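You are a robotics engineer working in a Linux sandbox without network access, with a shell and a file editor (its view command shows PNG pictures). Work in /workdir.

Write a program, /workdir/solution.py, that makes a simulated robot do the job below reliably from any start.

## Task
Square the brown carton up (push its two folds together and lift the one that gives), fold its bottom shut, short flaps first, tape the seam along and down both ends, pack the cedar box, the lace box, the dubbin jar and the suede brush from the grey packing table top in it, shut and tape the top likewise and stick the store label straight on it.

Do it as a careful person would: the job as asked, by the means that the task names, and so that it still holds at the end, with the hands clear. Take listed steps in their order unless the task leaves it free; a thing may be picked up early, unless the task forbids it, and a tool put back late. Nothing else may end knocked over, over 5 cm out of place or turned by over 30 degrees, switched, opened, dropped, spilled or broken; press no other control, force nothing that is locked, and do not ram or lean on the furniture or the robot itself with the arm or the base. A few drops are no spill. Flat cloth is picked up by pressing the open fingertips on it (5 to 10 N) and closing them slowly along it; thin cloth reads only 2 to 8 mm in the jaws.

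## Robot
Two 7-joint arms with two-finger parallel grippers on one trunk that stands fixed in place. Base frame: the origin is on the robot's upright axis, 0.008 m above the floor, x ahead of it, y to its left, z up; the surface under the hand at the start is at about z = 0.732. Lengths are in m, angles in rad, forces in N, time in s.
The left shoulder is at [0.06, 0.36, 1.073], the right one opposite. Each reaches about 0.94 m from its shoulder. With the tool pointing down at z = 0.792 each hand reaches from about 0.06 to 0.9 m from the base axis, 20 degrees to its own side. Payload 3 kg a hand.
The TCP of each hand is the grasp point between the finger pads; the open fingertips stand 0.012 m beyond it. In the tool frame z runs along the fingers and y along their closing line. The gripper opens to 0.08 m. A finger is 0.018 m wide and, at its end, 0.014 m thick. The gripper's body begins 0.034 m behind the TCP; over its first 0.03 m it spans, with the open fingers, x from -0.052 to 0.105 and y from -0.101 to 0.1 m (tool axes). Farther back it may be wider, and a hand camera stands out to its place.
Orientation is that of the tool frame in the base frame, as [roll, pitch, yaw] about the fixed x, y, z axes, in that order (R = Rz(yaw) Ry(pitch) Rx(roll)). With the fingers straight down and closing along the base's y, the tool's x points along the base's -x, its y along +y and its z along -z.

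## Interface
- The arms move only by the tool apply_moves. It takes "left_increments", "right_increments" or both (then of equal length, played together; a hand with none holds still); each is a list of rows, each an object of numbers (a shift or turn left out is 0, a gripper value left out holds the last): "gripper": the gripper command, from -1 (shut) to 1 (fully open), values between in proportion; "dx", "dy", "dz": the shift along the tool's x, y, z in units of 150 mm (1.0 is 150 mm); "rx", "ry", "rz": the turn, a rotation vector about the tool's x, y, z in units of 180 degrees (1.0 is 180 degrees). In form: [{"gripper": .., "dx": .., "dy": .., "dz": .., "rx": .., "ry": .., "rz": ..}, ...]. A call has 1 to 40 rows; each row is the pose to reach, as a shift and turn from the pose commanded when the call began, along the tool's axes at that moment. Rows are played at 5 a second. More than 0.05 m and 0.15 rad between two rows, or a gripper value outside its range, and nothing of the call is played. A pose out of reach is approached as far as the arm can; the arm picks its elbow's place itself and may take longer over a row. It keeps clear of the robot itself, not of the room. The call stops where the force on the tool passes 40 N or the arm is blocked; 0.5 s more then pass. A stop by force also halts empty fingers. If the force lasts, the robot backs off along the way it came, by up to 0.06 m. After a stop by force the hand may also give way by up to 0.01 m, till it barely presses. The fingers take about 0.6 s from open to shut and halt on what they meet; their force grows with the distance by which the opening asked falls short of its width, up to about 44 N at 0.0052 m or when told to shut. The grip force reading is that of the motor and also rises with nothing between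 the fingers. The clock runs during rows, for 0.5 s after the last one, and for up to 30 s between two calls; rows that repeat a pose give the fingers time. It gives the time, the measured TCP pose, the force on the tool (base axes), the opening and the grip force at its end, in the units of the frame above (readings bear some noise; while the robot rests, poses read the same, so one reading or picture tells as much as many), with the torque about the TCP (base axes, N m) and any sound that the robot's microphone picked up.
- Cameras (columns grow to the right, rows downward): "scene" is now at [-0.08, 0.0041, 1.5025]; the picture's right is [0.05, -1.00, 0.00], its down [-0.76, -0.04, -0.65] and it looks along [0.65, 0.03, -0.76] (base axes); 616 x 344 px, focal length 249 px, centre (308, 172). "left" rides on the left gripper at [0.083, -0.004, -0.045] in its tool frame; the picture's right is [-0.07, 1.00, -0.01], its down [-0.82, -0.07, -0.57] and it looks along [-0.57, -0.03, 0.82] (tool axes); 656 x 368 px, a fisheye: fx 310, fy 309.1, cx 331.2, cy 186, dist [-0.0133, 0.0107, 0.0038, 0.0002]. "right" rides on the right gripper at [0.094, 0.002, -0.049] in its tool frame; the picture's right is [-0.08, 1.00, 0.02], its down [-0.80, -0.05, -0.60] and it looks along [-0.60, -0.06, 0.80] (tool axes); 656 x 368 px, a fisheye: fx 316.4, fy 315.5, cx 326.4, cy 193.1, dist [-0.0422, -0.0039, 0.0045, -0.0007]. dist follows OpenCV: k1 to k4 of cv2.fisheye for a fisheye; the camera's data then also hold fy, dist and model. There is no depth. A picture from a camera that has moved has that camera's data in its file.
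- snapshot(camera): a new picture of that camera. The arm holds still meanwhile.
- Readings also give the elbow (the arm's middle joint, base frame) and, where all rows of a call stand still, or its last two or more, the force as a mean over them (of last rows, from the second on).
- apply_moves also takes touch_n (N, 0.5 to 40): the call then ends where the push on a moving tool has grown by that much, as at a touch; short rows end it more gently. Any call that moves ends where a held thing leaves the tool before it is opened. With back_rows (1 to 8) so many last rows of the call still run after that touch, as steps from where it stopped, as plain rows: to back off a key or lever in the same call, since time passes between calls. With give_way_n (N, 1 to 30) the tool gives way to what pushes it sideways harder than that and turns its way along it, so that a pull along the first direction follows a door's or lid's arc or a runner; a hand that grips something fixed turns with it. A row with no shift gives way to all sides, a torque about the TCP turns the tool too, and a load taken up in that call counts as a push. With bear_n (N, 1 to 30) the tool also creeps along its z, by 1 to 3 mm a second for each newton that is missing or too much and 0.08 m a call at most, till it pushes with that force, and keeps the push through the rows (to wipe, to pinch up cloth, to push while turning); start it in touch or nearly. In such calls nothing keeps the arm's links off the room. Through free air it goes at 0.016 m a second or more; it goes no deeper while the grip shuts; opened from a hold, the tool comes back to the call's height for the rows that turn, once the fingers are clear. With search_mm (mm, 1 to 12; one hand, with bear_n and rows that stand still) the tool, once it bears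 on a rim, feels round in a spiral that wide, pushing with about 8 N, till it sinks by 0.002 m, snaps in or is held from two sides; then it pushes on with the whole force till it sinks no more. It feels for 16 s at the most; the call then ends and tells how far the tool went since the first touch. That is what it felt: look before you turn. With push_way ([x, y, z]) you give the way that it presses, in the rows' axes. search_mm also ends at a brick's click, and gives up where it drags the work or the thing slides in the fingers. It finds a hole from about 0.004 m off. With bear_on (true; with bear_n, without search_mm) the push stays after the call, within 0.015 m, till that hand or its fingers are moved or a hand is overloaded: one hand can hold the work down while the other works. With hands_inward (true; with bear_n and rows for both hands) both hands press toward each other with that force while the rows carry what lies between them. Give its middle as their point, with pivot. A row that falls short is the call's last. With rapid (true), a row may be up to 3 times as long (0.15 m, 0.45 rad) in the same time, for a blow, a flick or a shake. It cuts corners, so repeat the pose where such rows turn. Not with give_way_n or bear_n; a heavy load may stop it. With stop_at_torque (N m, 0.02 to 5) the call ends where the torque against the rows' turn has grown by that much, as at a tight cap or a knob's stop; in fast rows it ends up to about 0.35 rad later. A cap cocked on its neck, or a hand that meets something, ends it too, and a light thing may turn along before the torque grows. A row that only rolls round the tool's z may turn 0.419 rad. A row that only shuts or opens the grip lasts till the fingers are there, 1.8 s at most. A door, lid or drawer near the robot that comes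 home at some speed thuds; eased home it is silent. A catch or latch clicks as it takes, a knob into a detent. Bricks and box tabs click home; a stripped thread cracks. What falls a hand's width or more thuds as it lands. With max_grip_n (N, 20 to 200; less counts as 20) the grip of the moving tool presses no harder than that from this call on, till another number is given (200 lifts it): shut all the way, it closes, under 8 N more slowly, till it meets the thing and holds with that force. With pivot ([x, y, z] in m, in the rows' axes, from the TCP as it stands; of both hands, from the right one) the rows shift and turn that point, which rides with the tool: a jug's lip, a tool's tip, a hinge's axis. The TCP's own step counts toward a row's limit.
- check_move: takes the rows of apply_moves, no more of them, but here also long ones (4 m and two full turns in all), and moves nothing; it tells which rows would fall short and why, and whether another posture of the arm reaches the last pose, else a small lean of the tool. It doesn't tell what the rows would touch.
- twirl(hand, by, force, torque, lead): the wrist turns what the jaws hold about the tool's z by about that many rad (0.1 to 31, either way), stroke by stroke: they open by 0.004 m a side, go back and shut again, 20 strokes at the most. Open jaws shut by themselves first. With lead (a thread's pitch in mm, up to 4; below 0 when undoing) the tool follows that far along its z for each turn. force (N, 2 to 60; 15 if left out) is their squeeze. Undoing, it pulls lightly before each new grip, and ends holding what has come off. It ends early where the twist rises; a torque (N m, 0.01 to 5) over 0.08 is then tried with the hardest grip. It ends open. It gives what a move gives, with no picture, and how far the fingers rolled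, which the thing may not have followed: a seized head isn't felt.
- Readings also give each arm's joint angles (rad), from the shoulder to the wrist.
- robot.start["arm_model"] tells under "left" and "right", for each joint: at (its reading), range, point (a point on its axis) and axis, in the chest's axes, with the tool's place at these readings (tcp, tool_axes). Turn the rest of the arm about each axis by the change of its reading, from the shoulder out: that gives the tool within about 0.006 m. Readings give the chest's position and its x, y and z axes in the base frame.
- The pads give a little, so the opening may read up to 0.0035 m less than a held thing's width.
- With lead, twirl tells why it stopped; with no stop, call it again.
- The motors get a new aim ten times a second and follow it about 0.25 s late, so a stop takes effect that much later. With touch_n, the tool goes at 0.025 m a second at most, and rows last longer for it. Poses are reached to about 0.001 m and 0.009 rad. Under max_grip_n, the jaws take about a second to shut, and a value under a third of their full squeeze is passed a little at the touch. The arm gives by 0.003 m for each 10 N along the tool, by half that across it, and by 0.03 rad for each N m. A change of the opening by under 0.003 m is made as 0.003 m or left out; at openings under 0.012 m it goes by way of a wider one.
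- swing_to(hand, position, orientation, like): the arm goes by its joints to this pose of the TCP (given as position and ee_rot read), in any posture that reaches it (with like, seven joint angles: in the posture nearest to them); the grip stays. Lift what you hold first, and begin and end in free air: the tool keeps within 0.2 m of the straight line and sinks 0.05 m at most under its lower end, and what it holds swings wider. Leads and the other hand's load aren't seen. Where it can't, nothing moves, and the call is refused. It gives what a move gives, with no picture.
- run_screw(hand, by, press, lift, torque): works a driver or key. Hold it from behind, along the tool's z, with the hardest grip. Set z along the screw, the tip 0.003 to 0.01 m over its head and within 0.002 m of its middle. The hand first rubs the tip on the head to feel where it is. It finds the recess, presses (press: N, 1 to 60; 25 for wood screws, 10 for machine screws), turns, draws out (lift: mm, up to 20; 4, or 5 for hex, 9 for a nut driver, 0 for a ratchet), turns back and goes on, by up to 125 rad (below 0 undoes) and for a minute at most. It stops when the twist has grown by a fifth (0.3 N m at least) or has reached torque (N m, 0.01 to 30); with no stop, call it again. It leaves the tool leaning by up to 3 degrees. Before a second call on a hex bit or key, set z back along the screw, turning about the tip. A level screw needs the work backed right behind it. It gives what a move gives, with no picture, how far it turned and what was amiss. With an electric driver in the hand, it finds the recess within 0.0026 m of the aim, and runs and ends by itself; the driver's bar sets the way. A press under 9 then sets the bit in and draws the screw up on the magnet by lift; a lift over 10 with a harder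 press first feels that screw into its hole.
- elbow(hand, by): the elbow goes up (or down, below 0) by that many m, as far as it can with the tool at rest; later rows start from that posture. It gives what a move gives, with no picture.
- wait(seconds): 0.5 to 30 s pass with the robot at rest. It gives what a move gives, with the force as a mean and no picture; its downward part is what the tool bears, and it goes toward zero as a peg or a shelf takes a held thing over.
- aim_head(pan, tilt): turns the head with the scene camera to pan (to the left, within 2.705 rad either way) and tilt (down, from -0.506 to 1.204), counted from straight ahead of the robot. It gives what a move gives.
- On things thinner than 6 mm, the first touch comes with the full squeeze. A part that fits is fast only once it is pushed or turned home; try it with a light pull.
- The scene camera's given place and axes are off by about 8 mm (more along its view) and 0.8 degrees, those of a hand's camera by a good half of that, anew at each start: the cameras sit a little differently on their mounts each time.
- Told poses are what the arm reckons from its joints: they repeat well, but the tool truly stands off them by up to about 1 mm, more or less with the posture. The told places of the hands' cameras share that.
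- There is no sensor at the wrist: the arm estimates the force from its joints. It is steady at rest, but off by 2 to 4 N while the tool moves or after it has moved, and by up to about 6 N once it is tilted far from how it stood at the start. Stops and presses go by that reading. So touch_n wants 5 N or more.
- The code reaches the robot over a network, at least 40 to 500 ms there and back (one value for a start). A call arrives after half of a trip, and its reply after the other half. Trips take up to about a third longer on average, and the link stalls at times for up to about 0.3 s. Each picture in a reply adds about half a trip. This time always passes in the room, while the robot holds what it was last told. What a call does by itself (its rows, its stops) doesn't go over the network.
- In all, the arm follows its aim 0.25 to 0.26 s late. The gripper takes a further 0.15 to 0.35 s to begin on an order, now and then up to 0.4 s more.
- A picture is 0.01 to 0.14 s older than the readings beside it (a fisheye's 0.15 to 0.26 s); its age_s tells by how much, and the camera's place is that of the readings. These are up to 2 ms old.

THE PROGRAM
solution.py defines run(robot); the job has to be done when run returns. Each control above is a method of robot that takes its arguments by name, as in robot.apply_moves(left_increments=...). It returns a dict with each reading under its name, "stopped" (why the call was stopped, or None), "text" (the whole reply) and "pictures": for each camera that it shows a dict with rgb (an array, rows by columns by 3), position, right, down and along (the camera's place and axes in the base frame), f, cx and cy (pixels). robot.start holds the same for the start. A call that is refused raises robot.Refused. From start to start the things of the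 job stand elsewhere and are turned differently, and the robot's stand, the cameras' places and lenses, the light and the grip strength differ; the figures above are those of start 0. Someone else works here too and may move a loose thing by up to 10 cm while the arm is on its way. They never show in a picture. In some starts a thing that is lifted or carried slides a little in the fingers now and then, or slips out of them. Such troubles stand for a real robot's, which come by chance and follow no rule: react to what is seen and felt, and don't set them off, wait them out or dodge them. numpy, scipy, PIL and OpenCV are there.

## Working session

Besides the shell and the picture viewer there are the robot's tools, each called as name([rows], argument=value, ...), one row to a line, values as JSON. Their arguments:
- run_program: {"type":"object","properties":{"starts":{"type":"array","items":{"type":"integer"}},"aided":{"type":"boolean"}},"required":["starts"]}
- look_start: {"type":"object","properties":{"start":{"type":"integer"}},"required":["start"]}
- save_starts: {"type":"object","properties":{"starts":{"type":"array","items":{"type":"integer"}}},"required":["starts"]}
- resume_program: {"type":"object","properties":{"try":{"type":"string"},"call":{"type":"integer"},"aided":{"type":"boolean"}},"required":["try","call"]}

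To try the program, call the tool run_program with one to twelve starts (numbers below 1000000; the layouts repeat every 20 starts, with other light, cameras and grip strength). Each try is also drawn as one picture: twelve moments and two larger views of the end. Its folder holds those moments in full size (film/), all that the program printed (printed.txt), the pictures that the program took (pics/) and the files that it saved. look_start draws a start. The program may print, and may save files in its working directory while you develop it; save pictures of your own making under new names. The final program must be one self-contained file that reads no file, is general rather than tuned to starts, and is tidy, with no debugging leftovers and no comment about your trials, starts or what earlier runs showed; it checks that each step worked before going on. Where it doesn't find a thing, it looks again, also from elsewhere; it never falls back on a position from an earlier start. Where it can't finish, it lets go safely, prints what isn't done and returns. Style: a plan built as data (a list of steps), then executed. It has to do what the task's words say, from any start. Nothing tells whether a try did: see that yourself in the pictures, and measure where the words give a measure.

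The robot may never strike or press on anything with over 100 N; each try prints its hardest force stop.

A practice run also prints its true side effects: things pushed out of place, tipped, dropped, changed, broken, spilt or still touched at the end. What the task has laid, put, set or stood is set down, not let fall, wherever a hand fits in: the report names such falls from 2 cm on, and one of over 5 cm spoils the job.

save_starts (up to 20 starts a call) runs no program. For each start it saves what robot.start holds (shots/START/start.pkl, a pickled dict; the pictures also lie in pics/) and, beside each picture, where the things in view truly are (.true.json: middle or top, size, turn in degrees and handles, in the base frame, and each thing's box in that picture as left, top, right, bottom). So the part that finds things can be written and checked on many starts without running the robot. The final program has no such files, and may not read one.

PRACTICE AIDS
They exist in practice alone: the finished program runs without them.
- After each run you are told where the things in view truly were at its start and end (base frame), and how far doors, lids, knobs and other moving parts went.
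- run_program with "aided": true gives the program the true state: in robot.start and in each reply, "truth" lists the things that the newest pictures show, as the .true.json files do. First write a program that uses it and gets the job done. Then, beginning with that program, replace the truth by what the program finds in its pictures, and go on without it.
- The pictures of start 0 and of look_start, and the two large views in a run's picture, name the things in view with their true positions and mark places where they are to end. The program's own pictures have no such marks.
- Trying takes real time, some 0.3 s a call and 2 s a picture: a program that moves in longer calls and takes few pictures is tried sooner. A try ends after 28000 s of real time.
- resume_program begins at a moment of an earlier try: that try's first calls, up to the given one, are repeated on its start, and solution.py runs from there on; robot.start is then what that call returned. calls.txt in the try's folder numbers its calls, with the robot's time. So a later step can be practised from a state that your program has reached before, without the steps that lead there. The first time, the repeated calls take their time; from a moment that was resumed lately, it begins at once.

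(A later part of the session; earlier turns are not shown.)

```bash
cd /workdir && cat src/00_head.py src/20_arms.py
```

```text
"""Make up the brown carton, pack it, tape it and label it.

The job is the list PLAN at the end of this file; run() carries it out step by step.
Lengths are in metres and angles in degrees, unless a name says otherwise.
"""
import contextlib
import functools
import itertools
import re
from collections import namedtuple

import cv2
import numpy as np
from scipy import ndimage
from scipy.spatial import ConvexHull, cKDTree
from scipy.spatial.transform import Rotation

X, Y, Z = np.eye(3)
HANDS = ('left', 'right')
SIDE = {'left': 1, 'right': -1}

# The carton: its creases, its flaps and its board.
LONG, SHORT, WALL, FLAP, BOARD = 0.22, 0.15, 0.101, 0.076, 0.0035
FLAT_LENGTH, TUBE_LENGTH, FLAT_THICKNESS, FLAT_ANGLE = LONG + SHORT, WALL + 2 * FLAP, 0.012, 2
END = LONG / 2 + BOARD                         # from the middle to the outside of a short wall
RIM_ON_FLAPS, RIM_UPRIGHT = 0.176, 0.1025      # height of the upper long flaps' creases

# About how far the upper flaps (right long, far short, left long, near short) are folded in at each stage.
OPEN, SHORTS_IN, HALF_SHUT, SHUT = (0, 0, 0, 0), (0, 58, 0, 58), (48, 90, 44, 90), (90, 90, 90, 90)
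SPREAD, SPREAD_SHORTS_IN = (-50, 0, -50, 0), (-50, 58, -50, 58)

# The goods: their size; how far from the middle, how deep and at what lean they are gripped;
# and the roll, tilt and place (e, s, up) of the hand that sets them down in the carton.
Good = namedtuple('Good', 'size grip stow')
GOODS = {'suede brush': Good((0.11, 0.036, 0.032), (0.02, 0.004, 17), (-33, 25, 0.0, 0.017, 0.053)),
         'cedar box': Good((0.1, 0.05, 0.036), (0.015, 0.004, 12), (0, 20, 0.004, 0.013, 0.05)),
         'lace box': Good((0.095, 0.04, 0.026), (0.008, 0.004, 15), (-33, 15, -0.004, 0.008, 0.072)),
         'dubbin jar': Good((0.052, 0.052, 0.044), (0.0, 0.008, 8), (0, 8, 0.003, 0.002, 0.083))}

# The tape gun, in its own frame: x toward the nose, z along the roll's axle.
GUN_WIDTH, ROLLER_RADIUS = 0.058, 0.0125
GUN_HANDLE_Y, GUN_ROLLER = -0.017, np.array([0.141, -0.05, GUN_WIDTH / 2])
GUN_SEAT = (-0.029, 0.033)           # x and z of the grip on the handle, with a finger against the roll
HIGH_GUN_SEAT = (-0.029, 0.042)      # keeps the palm above the label feeder

LABEL_LENGTH, LABEL_WIDTH, FEEDER_HEIGHT = 0.09, 0.06, 0.075
LABEL_OFF_SEAM = -0.036      # the label goes on the right long flap
FIXTURES = ('blue store box', 'green store box', 'leaflet', 'tape gun', 'label')
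TABLE_WIDTH, TABLE_HEIGHT = 1.2, 0.74      # the height is a first guess, till it is measured


class Trouble(Exception):
    """A step did not go as it should."""


class Blocked(Trouble):
    """A move was stopped or fell short."""


class Slipped(Trouble):
    """What the hand held is no longer in it."""


def expect(condition, complaint):
    if not condition:
        raise Trouble(complaint)


# ---------------------------------------------------------------- the arms

ROW_LIMIT, JAW_LIMIT = 40, 0.08
Hold = namedtuple('Hold', 'least_width put_back')
WRIST_STOP = {'left': -40, 'right': 55}     # camera heading that a wrist cannot turn through


def tip_and_twist(hand, R):
    """An orientation as the tipping of the fingers and the twist about them (rad)."""
    z = R[:, 2]
    tipping = unit(np.cross(-Z, z)) * np.arccos(np.clip(-z[2], -1, 1))
    twist = heading(Rotation.from_rotvec(-tipping).apply(R[:, 0]))
    twist = (twist - WRIST_STOP[hand]) % 360 + WRIST_STOP[hand]
    return np.array([tipping[0], tipping[1], np.radians(twist)])


def orientation(angles):
    return Rotation.from_rotvec([angles[0], angles[1], 0]).as_matrix() @ upright(np.degrees(angles[2]))


def angle_between(A, B):
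    return Rotation.from_matrix(A.T @ B).magnitude()


def near_miss(report):
    """The number of the row that only just fell short, at the end of the arm's range, if the report tells of one."""
    misses = re.findall(r'row (\d+): .*?short by ([\d.]+) m and ([\d.]+) rad', report)
    if misses and 'meet' not in report and all(float(far) < 0.012 and float(turn) < 0.06 for _, far, turn in misses):
        return int(misses[0][0])
    return None


class Arms:
    """Moves the hands along poses given in the base frame."""

    def __init__(self, robot):
        self.robot = robot
        self.readings = dict(robot.start)
        self.aim = {hand: self.pose(hand) for hand in HANDS}      # what each hand was last told
        self.holds = dict.fromkeys(HANDS)                         # what each hand holds; only release() opens it

    def pose(self, hand):
        R = Rotation.from_euler('xyz', self.readings[hand + '_ee_rot']).as_matrix()
        return Pose(np.array(self.readings[hand + '_position'], float), R)

    def width(self, hand):
        return float(self.readings[hand + '_gripper_width'])

    def force(self, hand):
        return np.array(self.readings[hand + '_ft_force'], float)

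    def call(self, control, **arguments):
        try:
            reply = getattr(self.robot, control)(**arguments)
        except self.robot.Refused as refusal:
            raise Blocked(refusal) from None
        self.readings.update(reply)
        return reply

    def rows(self, paths, step, turn):
        """Paths cut into rows of at most that step (m) and turn (rad), in time with each other."""
        rows = {hand: [] for hand in paths}
        last = {hand: np.r_[self.aim[hand].p, tip_and_twist(hand, self.aim[hand].R)] for hand in paths}
        for poses in zip(*paths.values()):
            goal = {hand: np.r_[pose.p, tip_and_twist(hand, pose.R)] for hand, pose in zip(paths, poses)}
            gaps = [goal[hand] - last[hand] for hand in paths]
            count = max(max(np.linalg.norm(d[:3]) / step, (np.hypot(*d[3:5]) + abs(d[5])) / turn) for d in gaps)
            count = max(1, int(np.ceil(count - 1e-6)))
            for hand, pose in zip(paths, poses):
                for v in np.linspace(last[hand], goal[hand], count + 1)[1:]:
                    rows[hand].append(Pose(v[:3], orientation(v[3:]), pose.width))
            last = goal
        return rows

    def increments(self, rows):
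        arguments = {}
        for hand, poses in rows.items():
            start, coded = self.aim[hand], []
            for pose in poses:
                shift = start.R.T @ (pose.p - start.p) / 0.15
                turn = Rotation.from_matrix(start.R.T @ pose.R).as_rotvec() / np.pi
                row = dict(zip(('dx', 'dy', 'dz', 'rx', 'ry', 'rz'), map(float, [*shift, *turn])))
                if pose.width is not None:
                    row['gripper'] = -1.0 if self.holds[hand] else float(np.clip(2 * pose.width / JAW_LIMIT - 1, -1, 1))
                coded.append(row)
            arguments[hand + '_increments'] = coded
        return arguments

    def go(self, paths, step=0.04, turn=0.14, hold=0, **options):
        """Play {hand: poses}. Returns whether a touch that was asked for ended the move."""
        rows = {hand: poses + poses[-1:] * hold for hand, poses in self.rows(paths, step, turn).items()}
        alarms = 0
        while any(rows.values()):
            count = min(len(list(itertools.takewhile(lambda pose: angle_between(self.aim[hand].R, pose.R) < 2.9,
                                                     poses[:ROW_LIMIT]))) for hand, poses in rows.items())
            reply = self.call('apply_moves', **self.increments({h: r[:count] for h, r in rows.items()}), **options)
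            reason = reply['stopped'] or ('out of reach' if 'out of reach' in reply['text'] else None)
            for hand, poses in rows.items():
                self.aim[hand] = self.pose(hand) if reason else poses[count - 1].jaws(None)
            for hand in rows:
                self.check_hold(hand)
            if reason and 'left the tool' in reason and alarms < 3:
                alarms += 1
                row = re.search(r'row (\d+)', reason)
                count = int(row.group(1)) - 1 if row else count
            elif reason == 'out of reach' and near_miss(reply['text']):
                count = near_miss(reply['text'])
            elif reason and 'touch_n' in options and 'out of reach' not in reason:
                return True
            elif reason:
                raise Blocked(reason)
            rows = {hand: poses[count:] for hand, poses in rows.items()}
        return False

    def move(self, hand, *poses, **options):
        return self.go({hand: poses}, **options)

    def both(self, *pairs, **options):
        """Play (left pose, right pose) pairs."""
        return self.go(dict(zip(HANDS, zip(*pairs))), **options)

    def shift(self, hand, by, width=None, **options):
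        return self.move(hand, self.aim[hand].moved(by).jaws(width), **options)

    def settle(self, *hands):
        """In free air a hand is where it was told to be."""
        for hand in hands:
            self.aim[hand] = self.pose(hand)

    def repose(self, hand, joints):
        """Bring an arm into the posture nearest to these joint angles (rad), if it can, with the hand where it is."""
        aim = self.aim[hand]
        with contextlib.suppress(Blocked):
            self.call('swing_to', hand=hand, position=aim.p.tolist(), like=[float(angle) for angle in joints],
                      orientation=Rotation.from_matrix(aim.R).as_euler('xyz').tolist())

    def straighten(self, hand):
        """The elbow wanders as an arm works: bring it back in line with the hand."""
        joints = self.readings[hand + '_joint angles']
        if abs(joints[2]) > 0.25:
            self.repose(hand, (joints[0] + joints[2], 0, 0, *joints[3:]))

    def back_off(self, hand):
        self.shift(hand, 0.005 * Z - 0.035 * self.aim[hand].R[:, 2], step=0.01)

    def shut(self, hand, force=200):
        """Shut the jaws, and tell how wide they stay."""
        opening = self.width(hand)
        self.holds[hand] = Hold(0, lambda: self.release(hand, opening))
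        self.shift(hand, 0, width=0, hold=4, max_grip_n=force)
        return self.width(hand)

    def pinch_flap(self, hand):
        expect(self.shut(hand) > 0.001, 'the flap is not between the fingers')
        self.holds[hand] = self.holds[hand]._replace(least_width=0.001)

    def put_back(self, hand):
        if self.holds[hand]:
            self.holds[hand].put_back()

    def check_hold(self, hand):
        if self.holds[hand] and self.width(hand) < self.holds[hand].least_width:
            self.holds[hand] = None
            raise Slipped(f'the {hand} hand is empty')

    def release(self, hand, *widths):
        self.holds[hand] = None
        self.move(hand, *[self.aim[hand].jaws(width) for width in widths], hold=2, max_grip_n=200)

    def bear(self, hand, newtons):
        """Press down with that force; it stays on while the other hand works."""
        aim = self.aim[hand]
        self.move(hand, aim, hold=5, bear_n=newtons, bear_on=True, push_way=[float(v) for v in aim.R.T @ -Z])
        self.aim[hand] = Pose(self.pose(hand).p - 0.0003 * newtons * Z, aim.R)
```

```bash
cd /workdir && sed -n 1,420p src/60_steps.py
```

```text
# ---------------------------------------------------------------- the steps

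def calibrate(bench, views, flat, height_doubt, spans):
    """Fit the flat carton's place and the cameras' errors to each other."""
    fit = fit_outline(views, lambda v: Place(v[:3], v[3]).put(KINDS['flat carton'].solids), flat.values,
                      [0.03, 0.03, height_doubt, 5], 'tan', spans=spans, loose=list(bench.cameras.values()))
    expect(fit.agreement > 0.6, 'the views of the flat carton do not agree')
    return Place(fit.values[:3], fit.values[3])


def slot_depth(views, flat):
    """How clearly the slots between the upper flaps show where they would be, away from the fold that gives."""
    across = flat.world(lattice(np.arange(-0.047, -0.022, 0.002),
                                [-0.11, -0.095, -0.08, 0.08, 0.095, 0.11], FLAT_THICKNESS))
    return sum(np.ptp(sample(view.contrast('white'), view.pixels(across)).mean(1)) for view in views)


def survey(bench):
    arms = bench.arms
    for wide in bench.overviews():
        flat = find('flat carton', wide, Place((0.6, 0, TABLE_HEIGHT), -90), (0.32, 0.5), agreement=0)
        if flat:
            break
    expect(flat, 'the flat carton is nowhere to be seen')
    facing, close = Place(flat.origin, heading(flat.origin)), []
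    arms.both([Pose(facing(-0.04, 0.17 * side, 0.3), leaning(-side * facing.s, 5, side * facing.s))
               for side in (1, -1)], hold=1)
    close += bench.look(*HANDS)
    arms.both([Pose(facing(-0.1, 0.135 * side, 0.27), pointing(-Z, -facing.e)) for side in (1, -1)], hold=1)
    close += bench.look(*HANDS)
    flat = calibrate(bench, wide + close, flat, 0.015, (0.03, 0.02, 0.012, 0.006, 0.003))
    flat = max(flat, flat.shifted(turn=180), key=lambda place: slot_depth(close, place))

    feeling = fingertip(flat(z=FLAT_THICKNESS), pointing(-Z, -facing.e), 0)
    arms.both((feeling.moved(0.12 * Z), watching('right', flat)))
    arms.move('left', feeling.moved(0.012 * Z), step=0.02)
    expect(arms.move('left', feeling.moved(-0.012 * Z), step=0.002, touch_n=6),
           'the carton is not felt where it is seen')
    arms.bear('left', 8)
    height = arms.pose('left').p[2] - TIP - FLAT_THICKNESS - 0.002
    bench.rise('left')
    flat = calibrate(bench, wide + close, Place([*flat.origin[:2], height], flat.yaw), 0.0001, (0.006, 0.003, 0.002))

    table = bench.find_fixture('table', wide, Place((0.4, 0, height), 0), (0.25, 0.4))
    bench.things, bench.carton = {'table': table}, Carton(flat, 'lying', FLAT_ANGLE)
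    for name, e, s, reach in (('blue store box', 0.59, 0.41, 0.09), ('green store box', 0.59, -0.41, 0.09),
                              ('leaflet', 0.47, 0, 0.2)):
        bench.things[name] = bench.find_fixture(name, wide, table.shifted(e, s), (reach, reach))
    for name in ('tape gun', 'label', *GOODS):
        expect(bench.find(name, wide + close, agreement=0.48) or bench.seek(name, HANDS),
               f'the {name} is nowhere to be seen')


def pick_up(bench, hand, name, hold, heights, widths, force):
    """Take a thing at the pose hold(place), looking at it from each of the heights on the way down."""
    arms = bench.arms
    for _ in range(4):
        pose = hold(bench.hover(hand, name, hold, heights))
        arms.move(hand, pose.moved(0.035 * Z))
        if not arms.move(hand, pose, step=0.005, touch_n=12):
            if widths[0] < arms.shut(hand, force) < widths[1]:
                return pose
            arms.release(hand, pose.width)
        bench.rise(hand)
    raise Trouble(f'the fingers do not get hold of the {name}')


def take(bench, name, grip):
    """Pick one of the goods up with the left hand; grip(place) tells the turn and lean of the hand."""
    width = GOODS[name].size[1]
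    widths = (width - 0.008, width + 0.004)

    def hold(place):
        pose = gripping(name, place, *grip(place))
        expect(ease('left', pose, bench.solids_round(name)) > -0.003, f'the hand has no room at the {name}')
        return pose

    bench.arms.move('right', lookout('right'))
    pose = pick_up(bench, 'left', name, hold, (0.12, 0.05), widths, 20)
    bench.arms.holds['left'] = Hold(widths[0], lambda: (bench.rise('left'), set_down(bench, 'left', pose)))


def set_down(bench, hand, pose, height=0.25):
    """Carry what a hand holds to a pose on the table, coming from that height, and let go."""
    arms = bench.arms
    arms.move(hand, within_reach(hand, pose.moved(height * Z).jaws(0)), pose.moved(0.035 * Z).jaws(0), step=0.03)
    arms.move(hand, pose.jaws(0), step=0.003, touch_n=9)
    arms.release(hand, pose.width)
    bench.rise(hand)


def lay_down(bench, hand):
    """Lower what a hand holds onto whatever is under it, and let go."""
    arms = bench.arms
    if arms.holds[hand]:
        with contextlib.suppress(Trouble):
            arms.shift(hand, (0.03 - bench.things['table'].local(arms.aim[hand].p)[2]) * Z, step=0.005, touch_n=8)
            arms.release(hand, JAW_LIMIT)
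            bench.rise(hand)


def carry(bench, name, spot, grip):
    height = 0.065 if bench.carton.stance == 'lying' else 0.22
    take(bench, name, lambda place: grip)
    bench.arms.move('left', within_reach('left', bench.arms.aim['left'].moved(height * Z)), step=0.025)
    set_down(bench, 'left', gripping(name, spot, *grip), height)
    bench.find_again('left', name, spot)


def stroke(bench, hand, start, shift):
    """Set the fingertips down at a pose, and shift them while they bear on what is under them."""
    arms = bench.arms
    bench.descend(hand, start.moved(0.03 * Z), hold=2)
    arms.move(hand, start.moved(0.001 * Z), step=0.003, touch_n=8)
    arms.move(hand, *[arms.aim[hand]] * 6, arms.aim[hand].moved(shift),
              step=0.006, bear_n={'left': 7, 'right': 10}[hand])
    bench.rise(hand)


def top_of(name, place):
    return place.shifted(z=GOODS[name].size[2])


def drag(bench, name, shift, R):
    place = bench.hover('left', name, lambda place: dragging(top_of(name, place), R), (0.12, 0.05))
    stroke(bench, 'left', dragging(top_of(name, place), R), shift)
    bench.find_again('left', name, place.moved(shift))


def move_aside(bench, names, room):
    """Bring one of these goods to a better spot, if there is any. Tells whether there was."""
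    things = bench.things

    def way_to_drag(name):
        place, solids = things[name], bench.solids_round(name)
        if possible_grips(name, place, solids, 0.003):
            return None
        return choose_drag('left', top_of(name, place), place.world(wireframe(KINDS[name].solids)), solids,
                           lambda shift: possible_grips(name, place.moved(shift), solids, 0.015))

    carries = ((carry, name, choose_parking(things, name, bench.solids_round(name), room, bench.work, margin))
               for margin in (0.012, 0.003) for name in names)
    drags = ((drag, name, way_to_drag(name)) for name in names)
    for move, name, way in itertools.chain(carries, drags):
        if way:
            move(bench, name, *way)
            return True
    return False


def make_room(bench):
    things = bench.things
    bench.work = choose_work_place(things)
    bench.squaring = choose_squaring_place(things, bench.carton.place, bench.work)
    room = room_needed(bench.carton.place, bench.squaring, bench.work)
    for _ in range(3 * len(GOODS)):
        if not move_aside(bench, [name for name in GOODS if not can_stay(things, name, room, bench.work)], room):
            break


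def slide_carton(bench):
    """Two fingertips press on the flat carton and slide it to where there is room at both folds."""
    arms, goal, flat = bench.arms, bench.squaring, bench.see_carton().place
    for _ in range(7):
        if flat.near(goal, 0.008, 3):
            return
        path = [place for place in sliding_path(flat, goal, 13) if abs(wrap(place.yaw - flat.yaw)) < 62]
        hold = sliding_hold(path)
        arms.both(sliding(flat, hold, 0.08), sliding(flat, hold, 0.012))
        arms.both(sliding(flat, hold, 0.001), step=0.003)
        arms.both(*[sliding(place, hold, 0.001) for place in path[:1] * 6 + path],
                  step=0.012, turn=0.05, hold=1, bear_n=8)
        bench.rise(*HANDS)
        flat = bench.see_carton({'place': path[-1]}, {}).place
    raise Trouble('the flat carton does not slide into place')


def square_up(bench):
    """Push the folds together, lift the one that gives, and bend the creases past square to keep the carton open."""
    arms, tube = bench.arms, lying_place(bench.work)
    carton = bench.see_carton({'angle': FLAT_ANGLE}, {'angle': 25}, {'angle': 55}, {'angle': 66, 'place': tube})
    start, bite = (FLAT_ANGLE, next(bench.bites)) if carton.angle < 4.5 else (carton.angle, -0.001)
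    flat, end = carton.place.shifted(SHORT * (1 - cos(start)) / 2), tube.shifted(0.035)
    squeeze = np.interp(start, [2, 13, 45], [0.01, 0.009, 0.002])
    arms.both(prising(flat, start, -0.03, 0.14), prising(flat, start, -0.022, 0.03))
    arms.both(prising(flat, start, -0.02, 0.005), step=0.005)
    arms.both(prising(flat, start, -0.014, 0, bite), prising(flat, start, squeeze, 0, bite), step=0.002, hold=1)
    stages = [stage for stage in ((6, 0.011), (13, 0.009), (20, 0.006), (28, 0.004)) if stage[0] > start]
    arms.both(*[prising(flat, *stage, 0, bite) for stage in [(start, squeeze), *stages]], step=0.005, hold=2)
    if (arms.force('right') - arms.force('left')) @ flat.e / 2 > 15:
        arms.both(prising(flat, start, squeeze, 0, bite), prising(flat, start, -0.02, 0.002), step=0.005)
        raise Trouble('the fold does not give')
    arms.both(prising(flat, max(start, 45), 0.003), *[overbending(flat, *stage) for stage in OVERBENDING],
              step=0.008, hold=1)
    arms.both(*[overbending(flat.toward(end, share), *CARRYING) for share in np.linspace(0, 1, 10)],
              step=0.01, turn=0.05)
    arms.both(*[overbending(end, *stage) for stage in EASING], step=0.008)
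    arms.both([arms.aim[hand].moved(0.01 * Z + out * end.e) for hand, out in zip(HANDS, (-0.02, 0.065))], step=0.008)
    bench.rise(*HANDS)
    carton = bench.see_carton({'angle': 66, 'place': tube}, {})
    expect(carton.angle > 48, 'the carton does not stay open')
    expect(carton.place.near(tube, 0.05, 20), 'the carton slipped')


def stand_on_top(bench):
    """Stand the open carton up by one of its bottom flaps."""
    arms, stand = bench.arms, bench.work.shifted(turn=CROSSWISE)
    standing = {'stance': 'on flaps', 'angle': 69, 'place': stand}
    carton = bench.see_carton({}, standing)
    if carton.stance == 'lying':
        tube, height = carton.place, SHORT * sin(carton.angle) + BOARD
        pinch = upending(tube, height, 0, 0, width=0.04)
        arms.move('left', lookout('left', 0.1, -0.15))
        arms.move('right', Pose(pinch.p + 0.09 * Z - 0.05 * tube.s, rot(-tube.e, 35) @ pinch.R, 0.04),
                  pinch.moved(-0.042 * tube.s))
        arms.move('right', pinch, step=0.012)
        arms.pinch_flap('right')
        arms.move('right', *[upending(tube.toward(stand, angle / 90), height, angle, 0.012 + 0.055 * ramp(angle, 0, 40))
                             for angle in range(0, 91, 10)], upending(stand, height, 90, 0.012), step=0.015)
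        arms.move('right', upending(stand, height, 90, 0), step=0.003, hold=1)
        arms.release('right', 0.04)
        arms.move('right', upending(stand, height, 90, 0.02, 0.04),
                  upending(stand.shifted(s=-0.01), height, 90, 0.04, 0.04))
        expect(bench.see_carton(standing, {}).stance == 'on flaps', 'the carton does not stand')


def crease_bottom_short_flaps(bench):
    arms, rim = bench.arms, bench.see_carton().rim
    arms.both(on_bottom_short_flaps(rim, 0, 0.04, 0.08), on_bottom_short_flaps(rim, 0, 0.015))
    arms.both(*[on_bottom_short_flaps(rim, angle) for angle in (*range(0, 120, 15), 119, 119, *range(105, 29, -15))],
              step=0.01)
    arms.both(on_bottom_short_flaps(rim, 0, 0.02), on_bottom_short_flaps(rim, 0, 0.04, 0.08))
    carton = bench.see_carton({'angle': 87, 'flaps': SHORTS_IN}, {'angle': 75, 'flaps': SHORTS_IN})
    expect(carton.angle > 81, 'the short flaps do not hold the carton square')


def turn_lengthwise(bench):
    """Carry the standing carton to the work place by a long flap."""
    arms, start = bench.arms, bench.see_carton({}, {'place': bench.work}).place

    def pinch(place, up, width):
        return Pose(place(0, -(SHORT + BOARD) / 2, RIM_ON_FLAPS + FLAP - 0.02 + up), pointing(-Z, place.e), width)

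    arms.move('right', pinch(start, 0.08, 0.04), pinch(start, 0.04, 0.04))
    arms.move('right', pinch(start, 0, 0.04), step=0.012)
    arms.pinch_flap('right')
    arms.move('right', *[pinch(start.toward(bench.work, share), 0.015, 0) for share in np.linspace(0, 1, 8)],
              step=0.015, turn=0.1)
    arms.move('right', pinch(bench.work, 0, 0), step=0.003, hold=1)
    arms.release('right', 0.03)
    arms.shift('right', 0.07 * Z)
    place = bench.see_carton({'place': bench.work, 'flaps': SHORTS_IN}).place
    expect(place.near(bench.work, 0.025, 8), 'the carton is not at the work place')


def carton_at_work_place(bench, *guesses):
    """Measure the carton; if it has been pushed off the work place, carry it back between both hands first."""
    arms, carton = bench.arms, bench.see_carton(*guesses)
    if carton.place.near(bench.work, 0.028, 10) or min(carton.flaps) < -20:
        return carton
    hold = (180, 0.088) if carton.stance == 'upright' else (0, 0.025)
    arms.both(clamping(carton.place, *hold, -0.06, 0.15), clamping(carton.place, *hold, -0.015, 0), step=0.03)
    arms.both(*[clamping(carton.place, *hold, 0.0045, lift) for lift in (0, 0.006)],
              *[clamping(bench.work, *hold, *stage) for stage in ((0.0045, 0.006), (0.0045, 0), (-0.015, 0))],
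              step=0.003, turn=0.03)
    arms.both(clamping(bench.work, *hold, -0.025, 0.02), clamping(bench.work, *hold, -0.06, 0.15))
    return bench.see_carton({'place': bench.work})


def crease_top_short_flaps(bench):
    creased = {'flaps': SPREAD_SHORTS_IN}
    arms, rim = bench.arms, bench.see_carton({}, creased).rim
    arms.both(on_top_short_flaps(rim, 0, 0.02, 0.1), on_top_short_flaps(rim, 0, 0.018))
    arms.both(*[on_top_short_flaps(rim, angle) for angle in (0, 10, 20, *range(30, 120, 15), 119, 119, 90, 65, 45)],
              step=0.01)
    arms.both(on_top_short_flaps(rim, 45, up=0.1))
    expect(min(bench.see_carton(creased, {}).flaps[1::2]) > 45, 'a short flap springs back too far')


def fold_long_flaps(bench):
    """The left hand keeps the short flaps down till the first long flap is over them, then folds the second."""
    arms, carton = bench.arms, carton_at_work_place(bench, {}, {'flaps': HALF_SHUT})
    rim, empty = carton.rim, carton.stance == 'on flaps'
    angles = [-10, 0, 12, 24, 36, 48] if empty else [-80, -60, -45, -30, -15, 0, 15, 30, 48]

    def on_flap_at(hand, angle, up=0.0):
        return on_long_flap(rim, hand, angle, up, by_edge=empty)

    arms.both((holding_short_flaps(rim, 0.12), on_flap_at('right', angles[0], 0.06 if empty else 0.14)),
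              (holding_short_flaps(rim, 0.06), on_flap_at('right', angles[0], 0.015 if empty else 0.03)))
    arms.move('left', holding_short_flaps(rim, 0), step=0.01, hold=1)
    arms.move('right', *[on_flap_at('right', angle) for angle in angles[1:]], step=0.008, hold=1)
    arms.move('left', holding_short_flaps(rim, 0.115), holding_short_flaps(rim, 0.13).moved(0.08 * rim.s), step=0.02)
    arms.move('right', *[on_flap_at('right', angle) for angle in (57, 68, 79, 90)],
              on_flap_at('right', 90, -0.003), step=0.008, hold=1)
    arms.bear('right', 14)
    arms.move('left', on_flap_at('left', angles[0], 0.05 if empty else 0.12),
              on_flap_at('left', angles[0], 0.015 if empty else 0.03))
    arms.move('left', *[on_flap_at('left', angle) for angle in (*angles[1:], 60, 75, 90)],
              on_flap_at('left', 90, -0.004), step=0.01, hold=3)
    arms.both(*[[on_flap_at(hand, angle) for hand in HANDS] for angle in (75, 60, 45, 30, 15)], step=0.012)
    arms.both([on_flap_at(hand, 0, 0.03) for hand in HANDS])
    arms.settle(*HANDS)
    expect(min(bench.see_carton({'flaps': HALF_SHUT}, {}).flaps[::2]) > 25, 'a long flap springs back too far')


def fetch_gun(bench):
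    """Take the gun by its handle, with a finger braced against the roll, and rear it up. Returns its seat."""
    arms, things = bench.arms, bench.things
    feeder = solids_of(things, ['label'])

    def seat_at(place):
        gap = min(clearance(rearing_gun(spot.shifted(e), 0).world(hand_points(0.05)), feeder)
                  for spot in (place, bench.gun_place or place) for e in (-0.017, 0.004))
        return GUN_SEAT if gap > 0.006 else HIGH_GUN_SEAT

    def behind_roll(place):
        return rearing_gun(place.shifted(-0.017), 0, seat_at(place)).jaws(0.05)

    pick_up(bench, 'right', 'tape gun', behind_roll, (0.2, 0.1), (0.015, 0.03), 200)
    seat, place = seat_at(things['tape gun']), things['tape gun'].shifted(0.004)
    bench.gun_place = bench.gun_place or things['tape gun']
    arms.release('right', 0.027)
    arms.move('right', rearing_gun(place, 0, seat), step=0.003, touch_n=15)
    arms.shut('right')
    arms.holds['right'] = Hold(0.015, lambda: (bench.rise('right', height=0.44), return_gun(bench, seat)))
    arms.move('right', *[rearing_gun(place, share, seat) for share in np.linspace(0.1, 1, 10)], step=0.015, turn=0.1)
    return seat


def lower_gun(arms, pose):
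    """Bring the hanging gun down to a pose. Tells by how much it meets something too early, as when it has slid."""
    arms.move('right', pose.moved(0.135 * Z), hold=1)
    touched = arms.move('right', pose, step=0.005, touch_n=8)
    return arms.pose('right').p[2] - pose.p[2] if touched else 0


def return_gun(bench, seat):
    arms, place = bench.arms, bench.gun_place
    early = lower_gun(arms, rearing_gun(place, 1, seat))
    seat = (seat[0] - (early + 0.003) * (early > 0.002), seat[1])
    arms.move('right', *[rearing_gun(place, share, seat) for share in np.linspace(1, 0.02, 11)], step=0.012, turn=0.1)
    arms.move('right', rearing_gun(place, 0, seat), step=0.002, touch_n=10)
    arms.release('right', 0.05)
    bench.things['tape gun'], bench.gun_place = place, None
    arms.shift('right', -0.01 * place.e)
    bench.rise('right')


def see_fallen_gun(bench):
    """Find the gun wherever it has fallen, and measure its pose from close by."""
    table = bench.things['table']
    for wide in bench.overviews():
        for name in ('leaflet', 'label'):      # the gun may have knocked them aside
            bench.find(name, wide, near=bench.things[name])
        gun = find_fallen_gun(wide, table)
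        if gun:
            hand, place = 'left' if bench.work.local(gun.p)[1] > 0.05 else 'right', Place(gun.p, 0)
            close = bench.watch(place, [hand])[:1]
            bench.arms.move(hand, within_reach(hand, Pose(place(-0.07, 0, 0.32), upright(180))), hold=1)
            gun = find_fallen_gun(wide[:2] + close + bench.look(hand), table)
            if hand == 'left':
                bench.park(hand)
        log('FALLEN', gun and (gun.world([0, 0, 0.029]), round(heading(gun.R[:, 0])), gun.R[2].round(2)), [TRUE.get('red tape gun', {}).get(k) for k in ('centre', 'yaw', 'tilt', 'call')])  # DEV
        if gun:
            return gun
    raise Trouble('the tape gun is nowhere to be seen')


def grip_fallen_gun(bench, hand, grip, force, widths):
    arms = bench.arms
    bench.descend(hand, grip.moved(-0.055 * grip.R[:, 2]))
    arms.move(hand, grip, step=0.005, touch_n=10)
    expect(widths[0] < arms.shut(hand, force) < widths[1], 'the fingers do not get hold of the tape gun')
    arms.holds[hand] = Hold(widths[0], lambda: lay_down(bench, hand))


def put_gun_down(bench, hand, pose):
    arms = bench.arms
    arms.move(hand, pose, step=0.004, touch_n=10)
    arms.release(hand, pose.width)
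    arms.shift(hand, -0.06 * pose.R[:, 2], step=0.008)
    bench.rise(hand)


def carry_gun(bench, hand, grip, put, lift):
    """Take the fallen gun to another place in a firm grip."""
    grip_fallen_gun(bench, hand, grip, 200, (grip.width - 0.04, grip.width - 0.012))
    way = (grip.moved(0.02 * Z), grip.moved(lift * Z), put.moved(lift * Z), put.moved(0.03 * Z))
    bench.arms.move(hand, *[within_reach(hand, pose) for pose in way[:3]], step=0.015); hang(bench); way = way[3:]  # DEV
    bench.arms.move(hand, *[within_reach(hand, pose) for pose in way], step=0.015)
    put_gun_down(bench, hand, put.moved(-0.003 * Z))


def swing_gun(bench, landing, place, side, lean):
    """Lift the fallen gun by its handle's end till it hangs, and lay it down with its nose away from the camera.

    The fingers' friction keeps it from hanging plumb, so the hand rocks to and fro to point its nose the right way.
    """
    arms = bench.arms

    def follow(*poses):
        arms.move('right', *[within_reach('right', pose) for pose in poses], step=0.015)

    grip_fallen_gun(bench, 'right', at_handle_end(place, side, lean), 20, (0.015, 0.028))
    past_carton = bench.work.local([place(0.1), place(0.2)])[:, 1].max() > -0.13
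    height = 0.31 + (bench.work.local(bench.carton.rim(z=FLAP))[2] if past_carton else 0.14)
    rise = height - landing.local(place.origin)[2]
    follow(*[at_handle_end(place, side, lean * cos(angle), 0.1 - 0.1 * cos(angle), rise * sin(angle))
             for angle in range(15, 91, 15)],
           *[at_handle_end(landing.shifted(s=GUN_HANDLE_Y), -1, rock, 0, up)
             for rock, up in ((-35, height), (-35, 0.4), (30, 0.38), (30, 0.32))])
    arms.shift('right', -0.08 * Z, step=0.003, touch_n=7)
    *way, end = laying_gun(landing, landing.local(arms.pose('right').p)[2])
    follow(*way)
    put_gun_down(bench, 'right', end)


def remedies(bench, gun):
    """The moves that may help with a fallen gun, best first, each with its arguments or with None if it cannot be."""
```

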